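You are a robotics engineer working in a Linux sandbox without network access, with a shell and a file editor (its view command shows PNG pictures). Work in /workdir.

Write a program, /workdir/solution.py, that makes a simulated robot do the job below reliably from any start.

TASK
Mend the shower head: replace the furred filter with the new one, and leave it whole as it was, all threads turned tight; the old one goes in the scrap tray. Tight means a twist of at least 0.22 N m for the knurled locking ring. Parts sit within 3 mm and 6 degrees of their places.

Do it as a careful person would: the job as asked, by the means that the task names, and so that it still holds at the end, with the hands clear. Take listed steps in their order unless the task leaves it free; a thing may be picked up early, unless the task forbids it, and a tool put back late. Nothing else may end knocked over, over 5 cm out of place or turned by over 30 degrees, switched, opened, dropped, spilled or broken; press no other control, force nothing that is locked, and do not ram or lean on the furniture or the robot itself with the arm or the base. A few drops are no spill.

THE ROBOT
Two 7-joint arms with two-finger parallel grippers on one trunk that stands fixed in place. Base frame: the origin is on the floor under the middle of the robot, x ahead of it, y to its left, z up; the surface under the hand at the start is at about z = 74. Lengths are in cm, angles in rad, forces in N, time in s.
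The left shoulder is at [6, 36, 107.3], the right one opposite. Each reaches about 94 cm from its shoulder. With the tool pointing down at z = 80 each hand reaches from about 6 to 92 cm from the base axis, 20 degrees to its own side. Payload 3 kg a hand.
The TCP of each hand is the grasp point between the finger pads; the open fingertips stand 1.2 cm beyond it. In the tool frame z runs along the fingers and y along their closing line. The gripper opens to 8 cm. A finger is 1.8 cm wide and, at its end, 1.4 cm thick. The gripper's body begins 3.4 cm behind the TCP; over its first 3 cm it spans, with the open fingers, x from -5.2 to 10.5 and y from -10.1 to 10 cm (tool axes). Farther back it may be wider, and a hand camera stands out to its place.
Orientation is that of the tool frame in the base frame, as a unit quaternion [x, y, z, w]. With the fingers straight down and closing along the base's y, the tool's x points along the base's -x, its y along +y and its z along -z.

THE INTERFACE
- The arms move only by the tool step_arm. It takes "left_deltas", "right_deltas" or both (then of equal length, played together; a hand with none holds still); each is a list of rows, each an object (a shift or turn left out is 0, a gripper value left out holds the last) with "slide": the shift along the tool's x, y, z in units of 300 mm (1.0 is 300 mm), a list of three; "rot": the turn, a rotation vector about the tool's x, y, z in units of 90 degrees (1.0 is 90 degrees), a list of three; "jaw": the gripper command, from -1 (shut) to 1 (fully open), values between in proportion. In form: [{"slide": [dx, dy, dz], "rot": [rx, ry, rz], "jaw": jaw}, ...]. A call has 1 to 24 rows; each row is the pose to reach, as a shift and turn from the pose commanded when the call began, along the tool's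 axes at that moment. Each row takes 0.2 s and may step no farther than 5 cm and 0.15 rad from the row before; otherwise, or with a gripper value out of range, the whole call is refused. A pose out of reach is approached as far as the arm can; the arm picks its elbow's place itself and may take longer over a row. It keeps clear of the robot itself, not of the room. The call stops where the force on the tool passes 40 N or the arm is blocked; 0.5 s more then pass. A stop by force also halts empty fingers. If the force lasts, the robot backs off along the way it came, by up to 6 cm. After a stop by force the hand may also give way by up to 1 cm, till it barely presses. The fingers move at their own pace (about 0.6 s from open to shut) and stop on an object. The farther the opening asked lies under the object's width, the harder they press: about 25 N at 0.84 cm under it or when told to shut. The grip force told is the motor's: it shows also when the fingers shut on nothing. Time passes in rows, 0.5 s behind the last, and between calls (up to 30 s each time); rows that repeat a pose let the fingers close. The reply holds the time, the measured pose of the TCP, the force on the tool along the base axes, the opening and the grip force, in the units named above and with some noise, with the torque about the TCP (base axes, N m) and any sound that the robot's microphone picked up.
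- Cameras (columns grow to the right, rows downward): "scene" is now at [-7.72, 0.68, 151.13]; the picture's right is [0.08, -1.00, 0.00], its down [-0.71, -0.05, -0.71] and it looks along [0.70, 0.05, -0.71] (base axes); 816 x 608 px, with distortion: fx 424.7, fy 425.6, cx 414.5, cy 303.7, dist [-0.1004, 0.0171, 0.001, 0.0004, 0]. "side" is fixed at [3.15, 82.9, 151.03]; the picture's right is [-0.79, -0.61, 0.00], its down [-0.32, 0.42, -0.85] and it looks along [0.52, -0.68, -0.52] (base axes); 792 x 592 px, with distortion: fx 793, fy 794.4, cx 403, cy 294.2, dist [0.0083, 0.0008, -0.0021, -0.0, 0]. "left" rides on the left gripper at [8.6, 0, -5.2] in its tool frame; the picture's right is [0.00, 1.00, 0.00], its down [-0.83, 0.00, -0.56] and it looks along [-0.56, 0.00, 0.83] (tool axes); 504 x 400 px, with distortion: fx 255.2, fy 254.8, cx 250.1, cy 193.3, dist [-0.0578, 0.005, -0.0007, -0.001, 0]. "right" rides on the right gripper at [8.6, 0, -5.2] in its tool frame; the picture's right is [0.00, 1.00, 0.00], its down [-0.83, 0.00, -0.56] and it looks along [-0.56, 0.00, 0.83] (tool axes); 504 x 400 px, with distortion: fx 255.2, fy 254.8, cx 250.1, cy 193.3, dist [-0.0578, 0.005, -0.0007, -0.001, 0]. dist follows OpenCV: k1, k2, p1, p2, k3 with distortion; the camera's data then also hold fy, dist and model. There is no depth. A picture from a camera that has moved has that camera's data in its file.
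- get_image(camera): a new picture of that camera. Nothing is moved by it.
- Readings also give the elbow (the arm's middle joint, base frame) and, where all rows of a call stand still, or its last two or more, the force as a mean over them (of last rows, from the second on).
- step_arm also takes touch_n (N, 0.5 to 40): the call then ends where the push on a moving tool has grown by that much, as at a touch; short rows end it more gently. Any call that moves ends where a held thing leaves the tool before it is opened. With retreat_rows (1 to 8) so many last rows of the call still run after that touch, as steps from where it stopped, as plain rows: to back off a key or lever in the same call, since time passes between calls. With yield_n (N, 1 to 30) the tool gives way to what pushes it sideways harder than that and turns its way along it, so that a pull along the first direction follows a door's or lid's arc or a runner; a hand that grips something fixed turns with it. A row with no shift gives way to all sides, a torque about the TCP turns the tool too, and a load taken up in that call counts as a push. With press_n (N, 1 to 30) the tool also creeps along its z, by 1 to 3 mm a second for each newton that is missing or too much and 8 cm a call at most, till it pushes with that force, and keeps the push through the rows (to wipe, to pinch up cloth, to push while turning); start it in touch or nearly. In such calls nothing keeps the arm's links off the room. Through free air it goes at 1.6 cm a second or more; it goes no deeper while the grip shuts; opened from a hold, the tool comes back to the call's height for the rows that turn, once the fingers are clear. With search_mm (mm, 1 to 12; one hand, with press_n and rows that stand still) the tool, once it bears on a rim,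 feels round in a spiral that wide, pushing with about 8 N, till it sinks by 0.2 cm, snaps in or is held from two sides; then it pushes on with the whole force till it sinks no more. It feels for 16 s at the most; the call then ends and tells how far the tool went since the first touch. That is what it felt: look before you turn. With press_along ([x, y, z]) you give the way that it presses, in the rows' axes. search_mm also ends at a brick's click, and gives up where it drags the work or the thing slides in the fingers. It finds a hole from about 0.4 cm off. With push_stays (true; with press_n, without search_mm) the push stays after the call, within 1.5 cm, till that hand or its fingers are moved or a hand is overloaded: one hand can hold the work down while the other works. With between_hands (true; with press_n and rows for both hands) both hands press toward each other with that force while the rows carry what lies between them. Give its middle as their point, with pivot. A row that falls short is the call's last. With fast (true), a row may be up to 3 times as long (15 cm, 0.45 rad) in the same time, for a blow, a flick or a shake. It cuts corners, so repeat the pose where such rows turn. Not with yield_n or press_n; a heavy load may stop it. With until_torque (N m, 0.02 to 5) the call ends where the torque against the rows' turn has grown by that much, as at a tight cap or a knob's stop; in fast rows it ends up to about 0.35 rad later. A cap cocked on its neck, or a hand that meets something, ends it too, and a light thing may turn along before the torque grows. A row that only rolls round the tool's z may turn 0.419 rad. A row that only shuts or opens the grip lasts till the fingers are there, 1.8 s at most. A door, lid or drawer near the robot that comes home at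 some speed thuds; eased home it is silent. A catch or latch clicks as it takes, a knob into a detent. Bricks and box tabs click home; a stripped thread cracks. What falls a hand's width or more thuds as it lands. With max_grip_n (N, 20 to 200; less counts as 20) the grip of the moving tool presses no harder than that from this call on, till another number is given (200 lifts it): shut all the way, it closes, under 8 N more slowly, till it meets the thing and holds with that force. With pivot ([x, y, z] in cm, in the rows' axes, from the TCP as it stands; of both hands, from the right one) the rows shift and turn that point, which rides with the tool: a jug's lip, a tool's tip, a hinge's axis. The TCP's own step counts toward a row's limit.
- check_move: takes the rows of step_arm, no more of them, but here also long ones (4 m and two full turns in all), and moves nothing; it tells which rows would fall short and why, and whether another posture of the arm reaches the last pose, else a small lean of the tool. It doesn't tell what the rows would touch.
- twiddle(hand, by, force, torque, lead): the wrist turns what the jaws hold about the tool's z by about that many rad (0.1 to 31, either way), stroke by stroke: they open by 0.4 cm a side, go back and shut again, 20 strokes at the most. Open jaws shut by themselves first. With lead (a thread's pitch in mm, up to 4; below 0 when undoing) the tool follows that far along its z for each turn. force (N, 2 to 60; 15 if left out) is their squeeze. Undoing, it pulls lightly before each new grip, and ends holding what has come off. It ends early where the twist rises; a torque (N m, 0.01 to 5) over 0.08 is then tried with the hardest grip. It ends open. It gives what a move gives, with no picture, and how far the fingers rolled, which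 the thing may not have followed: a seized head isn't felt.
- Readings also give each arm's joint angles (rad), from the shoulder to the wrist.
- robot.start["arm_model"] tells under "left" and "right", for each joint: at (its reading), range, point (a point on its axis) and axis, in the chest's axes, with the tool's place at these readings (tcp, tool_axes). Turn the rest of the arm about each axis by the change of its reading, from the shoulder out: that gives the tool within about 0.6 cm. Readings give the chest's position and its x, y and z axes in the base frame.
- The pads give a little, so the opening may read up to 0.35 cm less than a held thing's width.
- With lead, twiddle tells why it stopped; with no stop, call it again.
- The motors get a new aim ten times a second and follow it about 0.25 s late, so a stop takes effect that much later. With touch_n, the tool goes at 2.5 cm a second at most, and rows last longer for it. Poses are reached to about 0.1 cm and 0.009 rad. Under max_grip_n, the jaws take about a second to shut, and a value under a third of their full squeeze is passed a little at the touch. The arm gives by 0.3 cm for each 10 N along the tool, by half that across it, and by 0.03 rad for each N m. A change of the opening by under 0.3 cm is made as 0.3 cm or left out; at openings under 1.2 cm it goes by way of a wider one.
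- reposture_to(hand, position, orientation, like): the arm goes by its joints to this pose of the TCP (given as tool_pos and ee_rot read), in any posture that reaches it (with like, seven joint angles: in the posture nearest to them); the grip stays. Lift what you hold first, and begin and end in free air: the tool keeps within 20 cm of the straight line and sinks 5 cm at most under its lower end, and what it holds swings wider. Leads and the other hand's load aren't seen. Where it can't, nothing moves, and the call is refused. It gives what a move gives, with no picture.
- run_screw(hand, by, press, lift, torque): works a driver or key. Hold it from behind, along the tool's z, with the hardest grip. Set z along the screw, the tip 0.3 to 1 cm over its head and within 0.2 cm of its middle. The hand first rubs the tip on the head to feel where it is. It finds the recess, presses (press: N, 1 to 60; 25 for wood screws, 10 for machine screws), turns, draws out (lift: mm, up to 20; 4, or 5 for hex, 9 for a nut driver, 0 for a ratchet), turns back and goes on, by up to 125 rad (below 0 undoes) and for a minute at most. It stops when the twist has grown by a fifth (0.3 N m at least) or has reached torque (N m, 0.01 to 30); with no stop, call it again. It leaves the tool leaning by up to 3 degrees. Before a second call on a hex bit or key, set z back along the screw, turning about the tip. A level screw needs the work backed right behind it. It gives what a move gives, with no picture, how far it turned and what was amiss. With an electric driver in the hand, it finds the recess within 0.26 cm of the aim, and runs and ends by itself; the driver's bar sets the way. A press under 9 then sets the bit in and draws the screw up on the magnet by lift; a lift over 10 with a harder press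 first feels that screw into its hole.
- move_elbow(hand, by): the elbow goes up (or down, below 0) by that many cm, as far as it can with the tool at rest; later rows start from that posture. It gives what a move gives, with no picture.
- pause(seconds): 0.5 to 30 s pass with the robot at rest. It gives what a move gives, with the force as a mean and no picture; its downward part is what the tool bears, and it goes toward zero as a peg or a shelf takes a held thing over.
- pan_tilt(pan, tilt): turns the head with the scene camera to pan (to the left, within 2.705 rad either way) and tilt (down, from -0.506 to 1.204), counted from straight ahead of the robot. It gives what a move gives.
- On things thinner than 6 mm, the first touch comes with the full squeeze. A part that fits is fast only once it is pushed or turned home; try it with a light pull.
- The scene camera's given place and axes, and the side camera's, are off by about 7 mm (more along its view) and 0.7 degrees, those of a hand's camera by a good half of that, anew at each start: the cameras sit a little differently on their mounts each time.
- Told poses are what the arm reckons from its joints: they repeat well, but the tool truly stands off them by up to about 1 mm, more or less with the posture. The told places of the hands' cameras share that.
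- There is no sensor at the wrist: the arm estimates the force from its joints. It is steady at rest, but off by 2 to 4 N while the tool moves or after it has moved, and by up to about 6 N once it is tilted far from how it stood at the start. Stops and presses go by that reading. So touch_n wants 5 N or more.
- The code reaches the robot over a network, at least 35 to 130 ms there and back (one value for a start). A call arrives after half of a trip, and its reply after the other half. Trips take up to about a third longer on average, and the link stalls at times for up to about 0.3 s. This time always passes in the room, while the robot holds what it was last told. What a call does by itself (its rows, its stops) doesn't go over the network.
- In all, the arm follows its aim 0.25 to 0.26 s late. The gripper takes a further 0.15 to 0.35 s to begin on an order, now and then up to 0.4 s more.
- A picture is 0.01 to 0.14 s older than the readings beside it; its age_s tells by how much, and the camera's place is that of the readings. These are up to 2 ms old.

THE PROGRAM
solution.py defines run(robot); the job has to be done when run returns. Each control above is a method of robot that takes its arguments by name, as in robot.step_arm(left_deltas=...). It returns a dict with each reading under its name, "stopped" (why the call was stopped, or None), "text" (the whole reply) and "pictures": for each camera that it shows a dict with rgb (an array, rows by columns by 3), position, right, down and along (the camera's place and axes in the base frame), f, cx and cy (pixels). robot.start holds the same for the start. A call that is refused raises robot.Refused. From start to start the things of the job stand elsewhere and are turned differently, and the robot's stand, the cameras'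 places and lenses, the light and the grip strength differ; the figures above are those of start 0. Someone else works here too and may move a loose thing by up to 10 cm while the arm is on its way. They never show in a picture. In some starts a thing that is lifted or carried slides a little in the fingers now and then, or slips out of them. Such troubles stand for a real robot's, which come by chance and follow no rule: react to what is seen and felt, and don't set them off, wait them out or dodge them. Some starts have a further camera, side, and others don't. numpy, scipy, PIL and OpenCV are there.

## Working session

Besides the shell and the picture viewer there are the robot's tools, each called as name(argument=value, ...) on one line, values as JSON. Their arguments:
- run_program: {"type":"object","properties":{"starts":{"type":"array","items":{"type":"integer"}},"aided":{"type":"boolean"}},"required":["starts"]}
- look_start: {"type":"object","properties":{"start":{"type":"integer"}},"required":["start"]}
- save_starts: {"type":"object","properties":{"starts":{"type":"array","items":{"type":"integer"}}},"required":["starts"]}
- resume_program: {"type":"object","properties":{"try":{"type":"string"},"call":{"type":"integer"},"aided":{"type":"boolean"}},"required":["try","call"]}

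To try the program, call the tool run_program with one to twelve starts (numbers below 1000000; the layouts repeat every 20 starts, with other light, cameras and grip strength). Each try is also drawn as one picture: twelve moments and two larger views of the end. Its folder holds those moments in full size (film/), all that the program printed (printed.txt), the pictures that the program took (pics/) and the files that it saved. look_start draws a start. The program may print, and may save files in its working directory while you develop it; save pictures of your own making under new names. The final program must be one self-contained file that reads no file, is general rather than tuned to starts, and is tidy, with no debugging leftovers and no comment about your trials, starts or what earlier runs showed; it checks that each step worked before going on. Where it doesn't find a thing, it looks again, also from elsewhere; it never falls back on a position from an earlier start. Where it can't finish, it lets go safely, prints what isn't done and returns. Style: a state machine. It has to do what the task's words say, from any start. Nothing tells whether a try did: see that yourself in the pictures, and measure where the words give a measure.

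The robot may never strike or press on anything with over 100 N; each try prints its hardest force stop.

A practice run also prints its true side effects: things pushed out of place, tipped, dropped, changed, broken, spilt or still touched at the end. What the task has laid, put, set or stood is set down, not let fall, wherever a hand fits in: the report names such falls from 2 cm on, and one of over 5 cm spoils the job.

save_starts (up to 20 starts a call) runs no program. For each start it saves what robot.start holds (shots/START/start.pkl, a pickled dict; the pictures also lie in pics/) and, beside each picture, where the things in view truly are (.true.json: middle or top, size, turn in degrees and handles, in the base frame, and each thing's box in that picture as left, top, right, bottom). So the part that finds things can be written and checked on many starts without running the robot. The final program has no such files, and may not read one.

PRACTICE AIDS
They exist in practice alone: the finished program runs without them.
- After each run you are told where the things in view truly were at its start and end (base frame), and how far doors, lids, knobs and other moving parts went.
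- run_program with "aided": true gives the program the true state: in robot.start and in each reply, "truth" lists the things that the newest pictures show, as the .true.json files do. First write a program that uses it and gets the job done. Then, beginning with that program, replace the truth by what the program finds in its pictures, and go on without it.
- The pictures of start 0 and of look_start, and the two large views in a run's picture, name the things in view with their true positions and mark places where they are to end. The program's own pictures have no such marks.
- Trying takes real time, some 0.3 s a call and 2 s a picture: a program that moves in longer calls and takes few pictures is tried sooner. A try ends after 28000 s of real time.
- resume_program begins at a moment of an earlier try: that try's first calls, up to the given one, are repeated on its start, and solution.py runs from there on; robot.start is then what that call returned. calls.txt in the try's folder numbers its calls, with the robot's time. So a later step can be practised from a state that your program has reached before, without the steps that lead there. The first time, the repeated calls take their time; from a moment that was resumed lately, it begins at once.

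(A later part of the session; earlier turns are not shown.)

run_program(starts=[15,28,29,30,31,32,33,34], aided=true)

```text
start 15: the program ran to its end; ended at 444 s after 304 calls; force stops 0; side effects: shower ring is still touched; picture: runs/031_start15/film.png
truly, at the start (base frame, cm): shower head holder middle [54.6, -4.7, 75.8], turned -126.0 degrees; shower head body middle [54.6, -4.7, 79.2], turned -126.0 degrees; new filter middle [63.2, 16.2, 75.8], turned -87.0 degrees; spray face middle [54.6, -4.7, 83.7], turned -126.0 degrees; knurled locking ring middle [54.6, -4.7, 81.9], turned -126.0 degrees; scrap tray top [57.4, -32.8, 74.4], turned -57.0 degrees; scrap tray middle [57.4, -32.8, 75.2], turned -57.0 degrees; spares tray middle [63.2, 16.2, 74.6], turned -87.0 degrees; shower head leaflet middle [88.7, -20.5, 87.3], turned -85.0 degrees
truly, at the end (base frame, cm): shower head holder middle [54.6, -4.7, 75.8], turned -126.0 degrees; shower head body middle [54.6, -4.7, 79.2], turned -122.0 degrees; new filter middle [54.6, -4.8, 83.4], turned -85.0 degrees; spray face middle [54.5, -4.8, 83.7], turned -133.0 degrees; knurled locking ring middle [54.6, -4.7, 81.9], turned -81.0 degrees; furred filter middle [57.2, -32.8, 75.8], turned -126.0 degrees; scrap tray top [57.4, -32.8, 74.4], turned -57.0 degrees; spares tray middle [63.2, 16.2, 74.6], turned -87.0 degrees; scrap tray middle [57.4, -32.8, 75.2], turned -57.0 degrees; shower head leaflet middle [88.7, -20.5, 87.3], turned -85.0 degrees; guest towel middle [64.4, -63.5, 76.4], its own corners [[52.7, -59.5, 74.7], [54.3, -69.9, 74.7], [75.0, -69.9, 76.5], [76.9, -57.6, 78.9]], 26% lying open; laundry tub middle [64.5, -63.7, 77.2], turned -90.0 degrees
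While trying to fit the spray face: the spray face left the fingers.
nip 0.54 0.05
The shower head is mended.
undo peak 0.31
t 405.5 real 550

start 28: the program ran to its end; ended at 426 s after 291 calls; force stops 0; side effects: shower ring is still touched; picture: runs/031_start28/film.png
truly, at the start (base frame, cm): shower head holder middle [56.8, -13.3, 75.8], turned -120.0 degrees; shower head body middle [56.8, -13.3, 79.2], turned -120.0 degrees; new filter middle [59.8, 13.7, 75.8], turned -77.0 degrees; spray face middle [56.8, -13.3, 83.7], turned -120.0 degrees; knurled locking ring middle [56.8, -13.3, 81.9], turned -120.0 degrees; scrap tray top [60.4, -36.7, 74.4], turned -97.0 degrees; spares tray middle [59.8, 13.7, 74.6], turned -77.0 degrees; scrap tray middle [60.4, -36.7, 75.2], turned -97.0 degrees; guest towel middle [64.4, -63.5, 76.4], its own corners [[52.7, -59.5, 74.7], [54.3, -69.9, 74.7], [75.1, -69.9, 76.5], [76.9, -57.5, 78.9]], 26% lying open; laundry tub middle [64.5, -63.7, 77.2], turned -90.0 degrees
truly, at the end (base frame, cm): shower head holder middle [56.8, -13.3, 75.8], turned -120.0 degrees; shower head body middle [56.8, -13.3, 79.2], turned -116.0 degrees; new filter middle [56.8, -13.3, 83.4], turned -77.0 degrees; spray face middle [56.9, -13.3, 83.7], turned -115.0 degrees; knurled locking ring middle [56.8, -13.3, 81.9], turned -81.0 degrees; furred filter middle [60.2, -36.8, 75.8], turned -117.0 degrees; scrap tray top [60.4, -36.7, 74.4], turned -97.0 degrees; scrap tray middle [60.4, -36.7, 75.2], turned -97.0 degrees; spares tray middle [59.8, 13.7, 74.6], turned -77.0 degrees; shower head leaflet middle [87.6, -9.2, 87.3], turned -91.0 degrees; guest towel middle [64.4, -63.5, 76.4], its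 own corners [[52.7, -59.5, 74.7], [54.3, -69.9, 74.7], [75.1, -69.9, 76.5], [76.9, -57.5, 78.9]], 26% lying open; laundry tub middle [64.5, -63.7, 77.2], turned -90.0 degrees
nip 0.53 0.08
The shower head is mended.
undo peak 0.36
t 388.8 real 507

start 29: the program ran to its end; ended at 439 s after 294 calls; force stops 0; side effects: shower ring is still touched; picture: runs/031_start29/film.png
truly, at the start (base frame, cm): shower head holder middle [65.8, -2.8, 75.8], turned -107.0 degrees; shower head body middle [65.8, -2.8, 79.2], turned -107.0 degrees; new filter middle [62.9, 29.7, 75.8], turned -116.0 degrees; spray face middle [65.8, -2.8, 83.7], turned -107.0 degrees; knurled locking ring middle [65.8, -2.8, 81.9], turned -107.0 degrees; scrap tray top [58.8, -20.8, 74.4], turned -108.0 degrees; spares tray middle [62.9, 29.7, 74.6], turned -116.0 degrees; scrap tray middle [58.8, -20.8, 75.2], turned -108.0 degrees; guest towel middle [64.4, -48.5, 76.4], its own corners [[52.7, -44.5, 74.7], [54.3, -54.9, 74.7], [75.1, -54.9, 76.5], [76.9, -42.5, 78.9]], 26% lying open; laundry tub middle [64.5, -48.7, 77.2], turned -90.0 degrees; shower head leaflet middle [87.9, 11.3, 87.3], turned -89.0 degrees
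truly, at the end (base frame, cm): shower head holder middle [65.8, -2.8, 75.8], turned -107.0 degrees; shower head body middle [65.8, -2.9, 79.2], turned -104.0 degrees; new filter middle [65.8, -3.0, 83.4], turned -110.0 degrees; spray face middle [65.8, -2.9, 83.7], turned -105.0 degrees; knurled locking ring middle [65.8, -2.9, 81.9], turned -53.0 degrees; furred filter middle [58.8, -20.9, 75.8], turned -105.0 degrees; scrap tray top [58.8, -20.8, 74.4], turned -108.0 degrees; scrap tray middle [58.8, -20.8, 75.2], turned -108.0 degrees; shower head leaflet middle [87.9, 11.3, 87.3], turned -89.0 degrees; spares tray middle [62.9, 29.7, 74.6], turned -116.0 degrees; guest towel middle [64.4, -48.5, 76.4], its own corners [[52.7, -44.5, 74.7], [54.3, -54.9, 74.7], [75.1, -54.9, 76.5], [76.9, -42.5, 78.9]], 26% lying open; laundry tub middle [64.5, -48.7, 77.2], turned -90.0 degrees
nip 0.6 0.04
The shower head is mended.
undo peak 0.56
t 401.3 real 560

start 30: the program ran to its end; ended at 415 s after 289 calls; force stops 0; side effects: shower ring is still touched; picture: runs/031_start30/film.png
truly, at the start (base frame, cm): shower head holder middle [62.9, 5.0, 75.8], turned -65.0 degrees; shower head body middle [62.9, 5.0, 79.2], turned -65.0 degrees; new filter middle [57.9, 26.0, 75.8], turned -73.0 degrees; spray face middle [62.9, 5.0, 83.7], turned -65.0 degrees; knurled locking ring middle [62.9, 5.0, 81.9], turned -65.0 degrees; scrap tray top [58.2, -20.9, 74.4], turned -53.0 degrees; scrap tray middle [58.2, -20.9, 75.2], turned -53.0 degrees; spares tray middle [57.9, 26.0, 74.6], turned -73.0 degrees; shower head leaflet middle [87.7, -5.9, 87.3], turned -94.0 degrees
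truly, at the end (base frame, cm): shower head holder middle [62.9, 5.0, 75.8], turned -65.0 degrees; shower head body middle [62.9, 5.0, 79.2], turned -62.0 degrees; new filter middle [62.9, 5.0, 83.4], turned -65.0 degrees; spray face middle [62.9, 5.0, 83.7], turned -64.0 degrees; knurled locking ring middle [62.9, 5.0, 81.9], turned -19.0 degrees; furred filter middle [58.1, -21.1, 75.8], turned -63.0 degrees; scrap tray top [58.2, -20.9, 74.4], turned -53.0 degrees; spares tray middle [57.9, 26.0, 74.6], turned -73.0 degrees; shower head leaflet middle [87.7, -5.9, 87.3], turned -94.0 degrees; scrap tray middle [58.2, -20.9, 75.2], turned -53.0 degrees; guest towel middle [64.4, -53.5, 76.4], its own corners [[52.7, -49.5, 74.7], [54.3, -59.9, 74.7], [75.1, -59.9, 76.5], [76.9, -47.5, 78.9]], 26% lying open; laundry tub middle [64.5, -53.7, 77.2], turned -90.0 degrees
nip 0.7 0.02
The shower head is mended.
undo peak 0.33
t 379.5 real 514

start 31: the program ran to its end; ended at 420 s after 293 calls; force stops 0; side effects: shower ring is still touched; picture: runs/031_start31/film.png
truly, at the start (base frame, cm): shower head holder middle [59.2, -4.7, 75.8], turned -102.0 degrees; shower head body middle [59.2, -4.7, 79.2], turned -102.0 degrees; new filter middle [57.8, 18.1, 75.8], turned -60.0 degrees; spray face middle [59.2, -4.7, 83.7], turned -102.0 degrees; knurled locking ring middle [59.2, -4.7, 81.9], turned -102.0 degrees; scrap tray top [57.3, -24.0, 74.4], turned -94.0 degrees; scrap tray middle [57.3, -24.0, 75.2], turned -94.0 degrees; spares tray middle [57.8, 18.1, 74.6], turned -60.0 degrees; shower head leaflet middle [85.5, -2.5, 87.3], turned -92.0 degrees
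truly, at the end (base frame, cm): shower head holder middle [59.3, -4.7, 75.8], turned -103.0 degrees; shower head body middle [59.3, -4.7, 79.2], turned -100.0 degrees; new filter middle [59.4, -4.8, 83.4], turned -53.0 degrees; spray face middle [59.4, -4.8, 83.7], turned -106.0 degrees; knurled locking ring middle [59.3, -4.7, 81.9], turned -51.0 degrees; furred filter middle [57.4, -24.1, 75.8], turned -99.0 degrees; scrap tray top [57.3, -24.0, 74.4], turned -94.0 degrees; scrap tray middle [57.3, -24.0, 75.2], turned -94.0 degrees; spares tray middle [57.8, 18.1, 74.6], turned -60.0 degrees; shower head leaflet middle [85.5, -2.5, 87.3], turned -92.0 degrees; guest towel middle [64.4, -58.5, 76.4], its own corners [[52.7, -54.5, 74.7], [54.3, -64.9, 74.7], [75.1, -64.9, 76.5], [76.9, -52.5, 78.9]], 26% lying open; laundry tub middle [64.5, -58.7, 77.2], turned -90.0 degrees
nip 0.56 0.12
The shower head is mended.
undo peak 0.6
t 385.2 real 525

start 32: the program ran to its end; ended at 445 s after 290 calls; force stops 0; side effects: shower ring is still touched; picture: runs/031_start32/film.png
truly, at the start (base frame, cm): shower head holder middle [61.1, 12.4, 75.8], turned -84.0 degrees; shower head body middle [61.1, 12.4, 79.2], turned -84.0 degrees; new filter middle [58.9, 31.9, 75.8], turned -80.0 degrees; spray face middle [61.1, 12.4, 83.7], turned -84.0 degrees; knurled locking ring middle [61.1, 12.4, 81.9], turned -84.0 degrees; scrap tray top [62.9, -19.6, 74.4], turned -109.0 degrees; spares tray middle [58.9, 31.9, 74.6], turned -80.0 degrees; scrap tray middle [62.9, -19.6, 75.2], turned -109.0 degrees
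truly, at the end (base frame, cm): shower head holder middle [61.1, 12.4, 75.8], turned -84.0 degrees; shower head body middle [61.1, 12.3, 79.2], turned -82.0 degrees; new filter middle [61.1, 12.1, 83.4], turned -89.0 degrees; spray face middle [61.2, 12.2, 83.7], turned -85.0 degrees; knurled locking ring middle [61.1, 12.3, 82.0], turned -26.0 degrees; furred filter middle [62.8, -19.6, 75.8], turned -78.0 degrees; scrap tray top [62.9, -19.6, 74.4], turned -109.0 degrees; spares tray middle [58.9, 31.9, 74.6], turned -80.0 degrees; shower head leaflet middle [86.4, -1.8, 87.3], turned -80.0 degrees; scrap tray middle [62.9, -19.6, 75.2], turned -109.0 degrees; guest towel middle [64.4, -48.5, 76.4], its own corners [[52.7, -44.5, 74.7], [54.3, -54.9, 74.7], [75.1, -54.9, 76.5], [76.9, -42.5, 78.9]], 26% lying open; laundry tub middle [64.5, -48.7, 77.2], turned -90.0 degrees
nip 0.57 0.05
The shower head is mended.
undo peak 0.37
t 405.1 real 546

start 33: the program crashed; ended at 469 s after 358 calls; force stops 1, the hardest at 40 N; side effects: none; picture: runs/031_start33/film.png
truly, at the start (base frame, cm): shower head holder middle [53.3, -6.9, 75.8], turned -115.0 degrees; shower head body middle [53.3, -6.9, 79.2], turned -115.0 degrees; new filter middle [60.6, 18.7, 75.8], turned -113.0 degrees; spray face middle [53.3, -6.9, 83.7], turned -115.0 degrees; knurled locking ring middle [53.3, -6.9, 81.9], turned -115.0 degrees; scrap tray top [69.0, -29.6, 74.4], turned -85.0 degrees; spares tray middle [60.6, 18.7, 74.6], turned -113.0 degrees; scrap tray middle [69.0, -29.6, 75.2], turned -85.0 degrees; shower head leaflet middle [85.5, 6.2, 87.3], turned -92.0 degrees; guest towel middle [64.4, -58.5, 76.4], its own corners [[52.7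, -54.5, 74.7], [54.3, -64.9, 74.7], [75.0, -64.9, 76.5], [76.9, -52.6, 78.9]], 26% lying open; laundry tub middle [64.5, -58.7, 77.2], turned -90.0 degrees
truly, at the end (base frame, cm): shower head holder middle [53.3, -6.9, 75.8], turned -115.0 degrees; shower head body middle [53.2, -6.9, 79.2], turned -115.0 degrees; new filter middle [29.3, 9.6, 75.5], turned -90.0 degrees; spray face middle [34.1, -12.0, 75.7], turned -113.0 degrees; knurled locking ring middle [37.2, -0.3, 74.8], turned -74.0 degrees; furred filter middle [68.8, -29.6, 75.8], turned -111.0 degrees; scrap tray top [69.0, -29.6, 74.4], turned -85.0 degrees; spares tray middle [60.6, 18.7, 74.6], turned -113.0 degrees; scrap tray middle [69.0, -29.6, 75.2], turned -85.0 degrees; shower head leaflet middle [85.5, 6.2, 87.3], turned -92.0 degrees; guest towel middle [64.4, -58.5, 76.4], its own corners [[52.7, -54.5, 74.7], [54.3, -64.9, 74.7], [75.0, -64.9, 76.5], [76.9, -52.6, 78.9]], 26% lying open; laundry tub middle [64.5, -58.7, 77.2], turned -90.0 degrees
While trying to put the furred filter in the scrap tray: the fingers did not close on the furred filter.
Searching for the furred filter.
While trying to fit the new filter: the new filter is no longer where it was seen.
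While trying to fit the new filter: the new filter left the fingers.
Searching for the new filter.
Searching for the new filter.
While trying to fit the new filter: the fingers did not close on the new filter.
Searching for the new filter.
While trying to fit the new filter: the fingers did not close on the new filter.
Searching for the new filter.
While trying to fit the new filter: the fingers did not close on the new filter.
Searching for the new filter.
While trying to fit the new filter: the fingers did not close on the new filter.
Searching for the new filter.
While trying to fit the new filter: the fingers did not close on the new filter.
Not done: fit the new filter; fit the spray face; put the locking ring on; turn the locking ring tight; check the closed head.
Traceback (most recent call last):
  File "solution.py", line 1261, in run
    if AFTER: AFTER(r.job, robot)
              ~~~~~^^^^^^^^^^^^^^
  File "solution.py", line 1265, in AFTER
    if job.reach_ring(arm, 0.0) is None: return
       ~~~~~~~~~~~~~~^^^^^^^^^^
  File "solution.py", line 1222, in g
    try: r = f(*a, **k)
             ~^^^^^^^^^
  File "solution.py", line 1052, in reach_ring
    self.find_head(arm, FACE, yaw)
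    ~~~~~~~~~~~~~~^^^^^^^^^^^^^^^^
  File "solution.py", line 1222, in g
    try: r = f(*a, **k)
             ~^^^^^^^^^
  File "solution.py", line 957, in find_head
    raise Trouble('the head does not show')
<run_path>.Trouble: the head does not show

start 34: the program ran to its end; ended at 436 s after 306 calls; force stops 0; side effects: shower ring is still touched; picture: runs/031_start34/film.png
truly, at the start (base frame, cm): shower head holder middle [65.8, 1.4, 75.8], turned -90.0 degrees; shower head body middle [65.8, 1.4, 79.2], turned -90.0 degrees; new filter middle [61.1, 29.2, 75.8], turned -99.0 degrees; spray face middle [65.8, 1.4, 83.7], turned -90.0 degrees; knurled locking ring middle [65.8, 1.4, 81.9], turned -90.0 degrees; scrap tray top [63.1, -17.8, 74.4], turned -66.0 degrees; spares tray middle [61.1, 29.2, 74.6], turned -99.0 degrees; scrap tray middle [63.1, -17.8, 75.2], turned -66.0 degrees; shower head leaflet middle [84.4, -5.5, 87.3], turned -93.0 degrees
truly, at the end (base frame, cm): shower head holder middle [65.8, 1.4, 75.8], turned -90.0 degrees; shower head body middle [65.8, 1.4, 79.2], turned -86.0 degrees; new filter middle [65.8, 1.4, 83.4], turned -98.0 degrees; spray face middle [65.8, 1.4, 83.7], turned -80.0 degrees; knurled locking ring middle [65.8, 1.4, 81.9], turned -34.0 degrees; furred filter middle [63.3, -17.8, 75.8], turned -84.0 degrees; scrap tray top [63.1, -17.8, 74.4], turned -66.0 degrees; shower head leaflet middle [84.4, -5.5, 87.3], turned -93.0 degrees; scrap tray middle [63.1, -17.8, 75.2], turned -66.0 degrees; spares tray middle [61.1, 29.2, 74.6], turned -99.0 degrees; guest towel middle [64.4, -48.5, 76.4], its own corners [[52.7, -44.5, 74.7], [54.3, -54.9, 74.7], [75.0, -54.9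, 76.5], [76.9, -42.6, 78.9]], 26% lying open; laundry tub middle [64.5, -48.7, 77.2], turned -90.0 degrees
While trying to put the locking ring on: the locking ring left the fingers.
nip 0.5 0.05
The shower head is mended.
undo peak 0.6
t 400.1 real 543
```

```bash
cd /workdir; grep -h UNDO runs/031_*/log.txt | cut -c14-330; sed -n '/> scrap_filter/,$p' runs/031_start33/log.txt | grep -v "is_upright\|> locate\|< locate" | cut -c1-260 | sed -n 1,130p
```

```text
UNDO [0.08, 0.1, 0.08, 0.07, 0.12, 0.09, 0.14, 0.08, 0.06, 0.09, -0.06, -0.1, -0.09, -0.14, -0.13, -0.15, -0.13, -0.12, -0.09, -0.11, -0.07, -0.05, -0.22, -0.3, -0.4, -0.44, -0.39, -0.33, -0.26, -0.22, -0.2, -0.13, -0.16, -0.16, -0.18, -0.16, -0.15]
UNDO [0.21, 0.24, 0.24, 0.19, 0.25, 0.22, 0.18, 0.16, 0.13, 0.02, -0.13, -0.36, -0.5, -0.64, -0.51, -0.57, -0.53, -0.41, -0.43, -0.42, -0.26, -0.33, -0.31, -0.31, -0.27, -0.22, -0.19, -0.28, -0.21, -0.33, -0.3, -0.27, -0.28, -0.25, -0.48, -0.58, -0.63]
UNDO [0.09, 0.11, 0.08, 0.05, 0.04, -0.01, -0.06, -0.14, -0.31, -0.52, -0.46, -0.37, -0.3, -0.21, -0.15, -0.09, -0.07, -0.09, -0.09, -0.04, -0.03, 0.04, 0.04, 0.09, 0.09, 0.13, 0.07, 0.07, 0.07, 0.07, 0.05, 0.06, 0.06, 0.09, 0.04, 0.02, 0.0]
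UNDO [0.02, -0.08, -0.08, -0.06, 0.04, -0.17, 0.0, -0.11, 0.16, 0.08, 0.04, -0.1, -0.16, -0.15, -0.19, -0.23, -0.16, 0.02, -0.02, -0.07, -0.06, -0.24, -0.38, -0.41, -0.3, -0.19, -0.08, -0.04, -0.15, 0.04, 0.12, -0.07, -0.12, -0.13, -0.03, -0.07, -0.09]
UNDO [0.06, 0.1, 0.08, 0.07, 0.08, 0.06, 0.05, 0.05, -0.06, -0.34, -0.5, -0.53, -0.45, -0.37, -0.25, -0.17, -0.14, -0.02, 0.06, 0.05, 0.08, 0.03, 0.06, 0.13, 0.16, 0.17, 0.15, 0.13, 0.11, 0.18, 0.17, 0.17, 0.22, 0.23, 0.22, 0.18, 0.19]
UNDO [-0.07, -0.08, -0.09, -0.04, -0.11, -0.3, -0.36, -0.53, -0.53, -0.46, -0.39, -0.29, -0.29, -0.19, -0.21, -0.2, -0.22, -0.22, -0.2, -0.21, -0.14, -0.13, -0.16, -0.15, -0.15, -0.16, -0.18, -0.18, -0.15, -0.14, -0.12, -0.16, -0.1, -0.12, -0.07, -0.06, -0.11]
UNDO [0.04, -0.03, -0.01, -0.02, 0.0, -0.03, -0.07, 0.0, 0.02, -0.09, -0.12, -0.33, -0.56, -0.63, -0.6, -0.52, -0.45, -0.42, -0.18, -0.17, -0.09, -0.04, -0.02, 0.05, -0.02, -0.03, -0.01, -0.02, 0.01, 0.02, -0.04, -0.03, 0.0, -0.03, 0.02, 0.0, -0.01]
 143.6 #97  > scrap_filter 
 143.6 #97      > find_standing  furred filter [53.37 -6.79 83.4 ]
 151.5 #102        pic 19 right body [53.2, -6.9, 79.2] t0 | new [60.6, 18.7, 75.8] t0 | face [34.1, -12.0, 75.7] t0 | ring [37.2, -0.3, 74.8] t0 | fur [53.2, -6.9, 83.4] t0
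 151.5 #102        = fit_upright view  [53.37 -6.79 83.4 ] 1.50 -> [Pose([51.94 -7.11 83.4 ] lean 0 head 0 s 0.37), Pose([54.75 -5.24 83.4 ] lean 0 head 0 s 0.02)]
 151.5 #102      < find_standing -> Pose([51.94 -7.11 83.4 ] lean 0 head 0 s 0.37)
 151.5 #102    > take  right furred filter Pose([51.94 -7.11 83.4 ] lean 0 head 0 s 0.37)
 156.3 #107      pic 20 right body [53.2, -6.9, 79.2] t0 | new [60.6, 18.7, 75.8] t0 | face [34.1, -12.0, 75.7] t0 | ring [37.2, -0.3, 74.8] t0 | fur [53.2, -6.9, 83.4] t0
 158.6 #108      . right {'touch_n': 10} [51.54, -6.91, 84.04] F [-0.7, 2.1, -1.7] M [-0.15, 0.05, 0.02] w 5.2 0.1 
 160.5 #109      . right {'max_grip_n': 30} [51.36, -6.88, 84.01] F [-6.1, 0.9, 0.0] M [-0.05, 0.12, 0.03] w 0.0 26.7 
 160.5 #109      ! take the fingers did not close on the furred filter
 160.5 #109    ! scrap_filter the fingers did not close on the furred filter
 160.5 #109  PRINT While trying to put the furred filter in the scrap tray: the fingers did not close on the furred filter.
 160.5 #109  > let_go 
 164.4 #112  < let_go -> None
 164.4 #112  > scrap_filter 
 164.4 #112      > find_standing  furred filter [51.94 -7.11 83.4 ]
 165.9 #115        pic 21 right body [53.2, -6.9, 79.2] t0 | new [60.6, 18.7, 75.8] t0 | face [34.1, -12.0, 75.7] t0 | ring [37.2, -0.3, 74.8] t0 | fur [53.2, -6.9, 83.4] t0
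 165.9 #115        = fit_upright view  [51.94 -7.11 83.4 ] 1.50 -> [Pose([53.27 -6.89 83.4 ] lean 0 head 0 s 0.66), Pose([51.52 -6.9  83.4 ] lean 0 head 0 s 0.40)]
 166.9 #117        pic 22 right body [53.2, -6.9, 79.2] t0 | new [60.6, 18.7, 75.8] t0 | face [34.1, -12.0, 75.7] t0 | ring [37.2, -0.3, 74.8] t0 | fur [53.2, -6.9, 83.4] t0
 166.9 #117        = fit_upright view  [51.94 -7.11 77.2 ] 2 -> [Pose([52.7  -7.46 77.2 ] lean 0 head 0 s 0.28), Pose([53.73 -7.41 77.2 ] lean 0 head 0 s 0.24), Pose([50.03 -5.48 77.2 ] lean 0 head 0 s 0.13)]
 167.8 #119        pic 23 right body [53.2, -6.9, 79.2] t0 | new [60.6, 18.7, 75.8] t0 | face [34.1, -12.0, 75.7] t0 | ring [37.2, -0.3, 74.8] t0 | fur [53.2, -6.9, 83.4] t0
 167.8 #119        = fit_upright view  [51.94 -7.11 77.2 ] 12 -> [Pose([ 47.19 -10.03  77.2 ] lean 0 head 0 s 0.30), Pose([ 44.16 -10.    77.2 ] lean 0 head 0 s 0.28), Pose([56.22 -6.44 77.2 ] lean 0 head 0 s 0.28)]
 168.9 #121        pic 24 right body [53.2, -6.9, 79.2] t0 | new [60.6, 18.7, 75.8] t0 | face [34.1, -12.0, 75.7] t0 | ring [37.2, -0.3, 74.8] t0 | fur [53.2, -6.9, 83.4] t0
 168.9 #121        = fit_upright view  [51.94 -7.11 77.2 ] 2 -> [Pose([53.73 -7.45 77.2 ] lean 0 head 0 s 0.22), Pose([50.43 -9.58 77.2 ] lean 0 head 0 s 0.21), Pose([52.71 -7.48 77.2 ] lean 0 head 0 s 0.20)]
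 168.9 #121      < find_standing -> None
 168.9 #121      PRINT Searching for the furred filter.
 168.9 #121      > find_lying  furred filter [51.94 -7.11 83.  ]
 170.8 #124        pic 25 right body [53.2, -6.9, 79.2] t0 | new [60.6, 18.7, 75.8] t0 | face [34.1, -12.0, 75.7] t0 | ring [37.2, -0.3, 74.8] t0 | fur [53.2, -6.9, 83.4] t0
 173.4 #126        pic 26 right body [53.2, -6.9, 79.2] t0 | new [60.6, 18.7, 75.8] t0 | face [34.1, -12.0, 75.7] t0 | ring [37.2, -0.3, 74.8] t0 | fur [53.2, -6.9, 83.4] t0
 177.9 #128        pic 27 right body [53.2, -6.9, 79.2] t0 | new [60.6, 18.7, 75.8] t0 | face [34.1, -12.0, 75.7] t0 | ring [37.2, -0.3, 74.8] t0 | fur [53.2, -6.9, 83.4] t0
 177.9 #128        = fit_lying [view, view, view] furred filter [51.94 -7.11 83.  ] -> Pose([53.25 -6.95 83.42] lean 1 head 131 s 0.58)
 177.9 #128      < find_lying -> Pose([53.25 -6.95 83.42] lean 1 head 131 s 0.58)
 177.9 #128    > take  right furred filter Pose([53.25 -6.95 83.42] lean 1 head 131 s 0.58)
 188.0 #133      pic 28 right body [53.2, -6.9, 79.2] t0 | new [60.6, 18.7, 75.8] t0 | face [34.1, -12.0, 75.7] t0 | ring [37.2, -0.3, 74.8] t0 | fur [53.2, -6.9, 83.4] t0
 190.3 #134      . right {'touch_n': 10} [53.18, -6.94, 84.11] F [-0.6, -1.2, 0.2] M [0.1, -0.01, 0.04] w 5.3 0.0 
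 191.9 #135      . right {'max_grip_n': 30} [53.19, -6.95, 84.14] F [-0.7, -0.7, 0.2] M [0.05, 0.01, -0.01] w 2.96 30.3 
 191.9 #135    < take -> True
 191.9 #135    > find_scrap_tray  right
 195.2 #138      pic 29 right body [53.2, -6.9, 79.2] t0 | new [60.6, 18.7, 75.8] t0 | face [34.1, -12.0, 75.7] t0 | ring [37.2, -0.3, 74.8] t0 | fur [68.6, -29.7, 89.2] t1
 195.2 #138      = find_plate view scrap tray [ 68.6  -29.62  74.  ] 12 -> scrap tray [ 68.85 -29.62  74.  ] 96
 195.2 #138    < find_scrap_tray -> [ 68.85 -29.62  74.4 ]
 195.2 #138    > put_down  right [ 68.85 -29.62  74.4 ]
 200.0 #142      . right {'touch_n': 5} [68.8, -29.6, 76.57] F [-1.1, 2.1, -1.9] M [-0.22, -0.14, 0.07] w 2.96 29.7 stops so far: 1, the hardest at 40 N | stopped in row 9 (right hand): the force on the tool passed its limit at 40 N (the readings are from afte
 201.1 #143      . right {} [68.79, -29.6, 76.56] F [-1.6, 1.8, -1.4] M [-0.18, -0.18, 0.06] w 5.16 0.1 stops so far: 1, the hardest at 40 N
 202.3 #144      . right {} [68.83, -29.63, 79.57] F [-0.8, 1.4, -1.0] M [-0.09, 0.04, 0.08] w 5.16 0.1 stops so far: 1, the hardest at 40 N
 203.6 #145      . right {} [68.78, -29.63, 89.97] F [-2.6, 0.8, -0.6] M [-0.11, -0.29, 0.06] w 5.16 0.1 stops so far: 1, the hardest at 40 N
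 203.6 #145    < put_down -> None
 203.6 #145  < scrap_filter -> State.SCRAP_FILTER
 203.6 #145  > scrap_filter 
 203.6 #145      > find_standing  furred filter [ 68.81 -29.6   75.87]
 204.8 #146        . right {} [68.78, -29.64, 89.97] F [-2.5, 0.9, -0.5] M [-0.11, -0.28, 0.06] w 7.96 0.1 stops so far: 1, the hardest at 40 N
 205.5 #147        . right {} [68.78, -29.63, 89.97] F [-2.5, 0.9, -0.4] M [-0.12, -0.28, 0.06] w 7.96 0.0 stops so far: 1, the hardest at 40 N
 205.5 #148        pic 30 right body [53.2, -6.9, 79.2] t0 | new [60.6, 18.7, 75.8] t0 | face [34.1, -12.0, 75.7] t0 | ring [37.2, -0.3, 74.8] t0 | fur [68.8, -29.6, 75.8] t0
 205.5 #148        = fit_upright view  [ 68.81 -29.6   75.8 ] 2 -> [Pose([ 68.83 -29.58  75.8 ] lean 0 head 0 s 0.53), Pose([ 66.4  -31.25  75.8 ] lean 0 head 0 s 0.16), Pose([ 70.1  -27.84  75.8 ] lean 0 head 0 s 0.14)]
 205.5 #148      < find_standing -> Pose([ 68.83 -29.58  75.8 ] lean 0 head 0 s 0.53)
 205.5 #148  < scrap_filter -> State.FIT_FILTER
 205.5 #148  > fit_filter 
 205.5 #148      > find_standing  new filter [61.1  18.88 75.8 ]
 206.7 #149        . right {} [68.85, -29.58, 93.97] F [-1.4, 1.0, -5.0] M [-0.08, -0.16, -0.02] w 7.96 0.0 stops so far: 1, the hardest at 40 N
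 208.9 #150        . right {} [42.07, -42.01, 103.93] F [-1.7, 1.0, -3.0] M [-0.01, -0.23, 0.1] w 7.96 0.1 stops so far: 1, the hardest at 40 N
 209.6 #151        . left {} [42.01, 42.03, 103.84] F [-0.4, 1.4, -1.8] M [-0.05, 0.09, 0.0] w 7.96 0.1 stops so far: 1, the hardest at 40 N
 212.0 #152        . left {} [61.09, 18.85, 89.86] F [-0.5, 0.3, -1.6] M [-0.02, 0.04, 0.0] w 7.96 0.1 stops so far: 1, the hardest at 40 N
 212.0 #153        pic 31 left body [53.2, -6.9, 79.2] t0 | new [60.6, 18.7, 75.8] t0 | face [34.1, -12.0, 75.7] t0 | ring [37.2, -0.3, 74.8] t0 | fur [68.8, -29.6, 75.8] t0
 212.0 #153        = fit_upright view  [61.1  18.88 75.8 ] 2 -> [Pose([60.64 18.7  75.8 ] lean 0 head 0 s 0.65), Pose([62.78 16.45 75.8 ] lean 0 head 0 s 0.13), Pose([62.82 20.31 75.8 ] lean 0 head 0 s 0.05)]
 212.0 #153      < find_standing -> Pose([60.64 18.7  75.8 ] lean 0 head 0 s 0.65)
 212.0 #153    > take  left new filter Pose([60.64 18.7  75.8 ] lean 0 head 0 s 0.65)
 215.8 #155      . left {} [61.13, 18.94, 89.86] F [-0.8, 2.8, -0.7] M [-0.21, 0.08, 0.06] w 5.24 0.1 stops so far: 1, the hardest at 40 N
 216.6 #156      . left {} [60.68, 18.78, 89.96] F [1.3, 1.7, -3.1] M [-0.05, 0.22, 0.05] w 5.24 0.1 stops so far: 1, the hardest at 40 N
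 217.9 #157      . left {} [60.72, 18.73, 80.38] F [0.3, 0.3, -1.2] M [0.04, 0.02, 0.03] w 5.24 0.2 stops so far: 1, the hardest at 40 N
 217.9 #158      pic 32 left body [53.2, -6.9, 79.2] t0 | new [61.2, 15.7, 75.8] t0 | face [34.1, -12.0, 75.7] t0 | ring [37.2, -0.3, 74.8] t0 | fur [68.8, -29.6, 75.8] t0
 217.9 #158      ! take the new filter is no longer where it was seen
 217.9 #158    ! fit_filter the new filter is no longer where it was seen
 217.9 #158  PRINT While trying to fit the new filter: the new filter is no longer where it was seen.
 217.9 #158  > let_go 
 219.2 #159    . left {} [60.7, 18.73, 80.41] F [0.5, 0.2, -1.5] M [0.04, 0.04, 0.03] w 7.96 0.1 stops so far: 1, the hardest at 40 N
 220.6 #160    . left {} [60.63, 18.77, 89.9] F [0.0, 1.7, -1.9] M [-0.09, 0.11, 0.02] w 7.96 0.1 stops so far: 1, the hardest at 40 N
 221.3 #161    . right {} [42.03, -41.99, 103.98] F [-4.5, 1.2, -1.2] M [-0.18, -0.36, 0.05] w 7.96 0.0 stops so far: 1, the hardest at 40 N
 221.3 #161  < let_go -> None
 221.3 #161  > fit_filter 
 221.3 #161      > find_standing  new filter [60.64 18.7  75.8 ]
 222.1 #162        . left {} [60.64, 18.75, 89.94] F [-0.1, 1.5, -2.0] M [-0.08, 0.11, 0.0] w 7.96 0.1 stops so far: 1, the hardest at 40 N
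 222.8 #163        . left {} [60.64, 18.75, 89.94] F [0.1, 1.6, -1.8] M [-0.09, 0.13, 0.01] w 7.96 0.0 stops so far: 1, the hardest at 40 N
 222.8 #164        pic 33 left body [53.2, -6.9, 79.2] t0 | new [61.2, 15.7, 75.8] t0 | face [34.1, -12.0, 75.7] t0 | ring [37.2, -0.3, 74.8] t0 | fur [68.8, -29.6, 75.8] t0
 222.8 #164        = fit_upright view  [60.64 18.7  75.8 ] 2 -> [Pose([58.53 18.14 75.8 ] lean 0 head 0 s 0.23), Pose([62.34 18.63 75.8 ] lean 0 head 0 s 0.14), Pose([60.18 20.16 75.8 ] lean 0 head 0 s 0.10)]
 223.8 #165        . left {} [60.64, 18.75, 89.94] F [0.0, 1.5, -1.9] M [-0.08, 0.11, 0.0] w 7.96 0.2 stops so far: 1, the hardest at 40 N
 223.8 #166        pic 34 left body [53.2, -6.9, 79.2] t0 | new [61.2, 15.7, 75.8] t0 | face [34.1, -12.0, 75.7] t0 | ring [37.2, -0.3, 74.8] t0 | fur [68.8, -29.6, 75.8] t0
 223.8 #166        = fit_upright view  [60.64 18.7  75.8 ] 12 -> [Pose([61.24 15.78 75.8 ] lean 0 head 0 s 0.67), Pose([57.37 25.6  75.8 ] lean 0 head 0 s 0.26), Pose([58.53 18.14 75.8 ] lean 0 head 0 s 0.23)]
 225.0 #167        . left {} [61.25, 15.81, 90.04] F [-0.3, 1.8, -2.1] M [-0.11, 0.18, -0.13] w 7.96 0.0 stops so far: 1, the hardest at 40 N
 225.0 #168        pic 35 left body [53.2, -6.9, 79.2] t0 | new [61.2, 15.7, 75.8] t0 | face [34.1, -12.0, 75.7] t0 | ring [37.2, -0.3, 74.8] t0 | fur [68.8, -29.6, 75.8] t0
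 225.0 #168        = fit_upright view  [61.24 15.78 75.8 ] 2 -> [Pose([61.22 15.74 75.8 ] lean 0 head 0 s 0.66), Pose([59.25 12.93 75.8 ] lean 0 head 0 s 0.27), Pose([62.86 13.13 75.8 ] lean 0 head 0 s 0.09)]
 225.0 #168      < find_standing -> Pose([61.22 15.74 75.8 ] lean 0 head 0 s 0.66)
 225.0 #168    > take  left new filter Pose([61.22 15.74 75.8 ] lean 0 head 0 s 0.66)
 228.9 #170      . left {} [61.23, 15.81, 90.04] F [-0.8, 2.0, -3.3] M [-0.11, 0.14, -0.12] w 5.24 0.0 stops so far: 1, the hardest at 40 N
 229.7 #171      . left {} [61.22, 15.68, 90.06] F [0.0, 0.6, -3.6] M [0.01, 0.22, -0.13] w 5.24 0.2 stops so far: 1, the hardest at 40 N
 231.1 #172      . left {} [61.24, 15.71, 80.53] F [-0.3, 2.0, -1.2] M [-0.13, 0.11, -0.01] w 5.24 0.1 stops so far: 1, the hardest at 40 N
 231.1 #173      pic 36 left body [53.2, -6.9, 79.2] t0 | new [61.2, 15.7, 75.8] t0 | face [34.1, -12.0, 75.7] t0 | ring [37.2, -0.3, 74.8] t0 | fur [68.8, -29.6, 75.8] t0
 233.5 #174      . left {'touch_n': 10} [61.29, 15.8, 76.46] F [-0.9, 1.7, -0.9] M [-0.05, 0.16, 0.13] w 5.24 0.1 stops so far: 1, the hardest at 40 N
 235.7 #175      . left {'max_grip_n': 30} [61.29, 15.8, 76.43] F [-0.8, 1.9, -0.8] M [-0.06, 0.16, 0.12] w 3.0 30.4 stops so far: 1, the hardest at 40 N
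 235.7 #175    < take -> True
 235.7 #175    > insert  left body
 235.7 #175      > find_head  left body
 237.1 #176        . left {} [61.26, 15.78, 83.5] F [-0.2, 2.0, -2.2] M [-0.04, 0.02, -0.02] w 1.98 0.0 stops so far: 1, the hardest at 40 N | stopped in row 5 (left hand): the held thing left the tool; the commanded pose is now the measured one
 237.1 #176        ! find_head the new filter left the fingers
 237.1 #176      ! insert the new filter left the fingers
 237.1 #176    ! fit_filter the new filter left the fingers
 237.1 #176  PRINT While trying to fit the new filter: the new filter left the fingers.
 237.1 #176  > let_go 
 238.5 #177    . left {} [61.29, 15.79, 83.49] F [0.0, 1.9, -2.1] M [-0.03, 0.02, -0.03] w 8.0 0.0 stops so far: 1, the hardest at 40 N
 239.6 #178    . left {} [61.2, 15.79, 89.99] F [0.9, 0.9, -2.1] M [-0.03, 0.28, 0.03] w 8.0 0.0 stops so far: 1, the hardest at 40 N
 240.4 #179    . right {} [42.03, -41.98, 103.98] F [-3.2, 0.2, -0.7] M [-0.09, -0.22, 0.07] w 7.96 0.2 stops so far: 1, the hardest at 40 N
 240.4 #179  < let_go -> None
 240.4 #179  > fit_filter 
 240.4 #179      > find_standing  new filter [61.26 15.78 82.8 ]
 241.2 #180        . left {} [61.21, 15.8, 89.98] F [0.8, 0.4, -2.4] M [0.03, 0.26, 0.04] w 8.0 0.0 stops so far: 1, the hardest at 40 N
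 241.9 #181        . left {} [61.21, 15.8, 89.98] F [0.9, 0.7, -2.7] M [0.01, 0.27, 0.05] w 8.0 0.1 stops so far: 1, the hardest at 40 N
 241.9 #182        pic 37 left body [53.2, -6.9, 79.2] t0 | new [59.3, 20.9, 75.9] t90 | face [34.1, -12.0, 75.7] t0 | ring [37.2, -0.3, 74.8] t0 | fur [68.8, -29.6, 75.8] t0
 241.9 #182        = fit_upright view  [61.26 15.78 75.8 ] 2 -> [Pose([59.18 14.75 75.8 ] lean 0 head 0 s 0.21), Pose([62.94 16.06 75.8 ] lean 0 head 0 s 0.13), Pose([60.19 17.8  75.8 ] lean 0 head 0 s 0.10)]
 242.9 #183        . left {} [61.21, 15.8, 89.98] F [1.1, 0.5, -2.8] M [0.03, 0.29, 0.04] w 8.0 0.1 stops so far: 1, the hardest at 40 N
 242.9 #184        pic 38 left body [53.2, -6.9, 79.2] t0 | new [59.3, 20.9, 75.9] t90 | face [34.1, -12.0, 75.7] t0 | ring [37.2, -0.3, 74.8] t0 | fur [68.8, -29.6, 75.8] t0
 242.9 #184        = fit_upright view  [61.26 15.78 75.8 ] 12 -> [Pose([59.3  12.73 75.8 ] lean 0 head 0 s 0.25), Pose([59.39 20.45 75.8 ] lean 0 head 0 s 0.21), Pose([54.8  10.79 75.8 ] lean 0 head 0 s 0.21)]
 244.0 #185        . left {} [61.21, 15.8, 89.98] F [1.0, 0.7, -2.6] M [0.01, 0.27, 0.04] w 8.0 0.0 stops so far: 1, the hardest at 40 N
 244.0 #186        pic 39 left body [53.2, -6.9, 79.2] t0 | new [59.3, 20.9, 75.9] t90 | face [34.1, -12.0, 75.7] t0 | ring [37.2, -0.3, 74.8] t0 | fur [68.8, -29.6, 75.8] t0
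 244.0 #186        = fit_upright view  [61.26 15.78 75.8 ] 2 -> [Pose([59.25 14.79 75.8 ] lean 0 head 0 s 0.20), Pose([63.  15.9 75.8] lean 0 head 0 s 0.12), Pose([63.28 13.97 75.8 ] lean 0 head 0 s 0.10)]
 244.0 #186      < find_standing -> None
 244.0 #186      PRINT Searching for the new filter.
 244.0 #186      > find_lying  new filter [61.26 15.78 74.4 ]
 245.1 #187        . left {} [61.35, 15.82, 89.97] F [-0.6, 1.3, -1.6] M [-0.11, 0.12, 0.07] w 8.0 0.0 stops so far: 1, the hardest at 40 N
 245.1 #188        pic 40 left body [53.2, -6.9, 79.2] t0 | new [59.3, 20.9, 75.9] t90 | face [34.1, -12.0, 75.7] t0 | ring [37.2, -0.3, 74.8] t0 | fur [68.8, -29.6, 75.8] t0
 247.7 #189        . left {} [61.26, 15.72, 90.01] F [-1.1, 0.4, -1.0] M [0.05, 0.02, 0.06] w 8.0 0.1 stops so far: 1, the hardest at 40 N
 247.7 #190        pic 41 left body [53.2, -6.9, 79.2] t0 | new [59.3, 20.9, 75.9] t90 | face [34.1, -12.0, 75.7] t0 | ring [37.2, -0.3, 74.8] t0 | fur [68.8, -29.6, 75.8] t0
```

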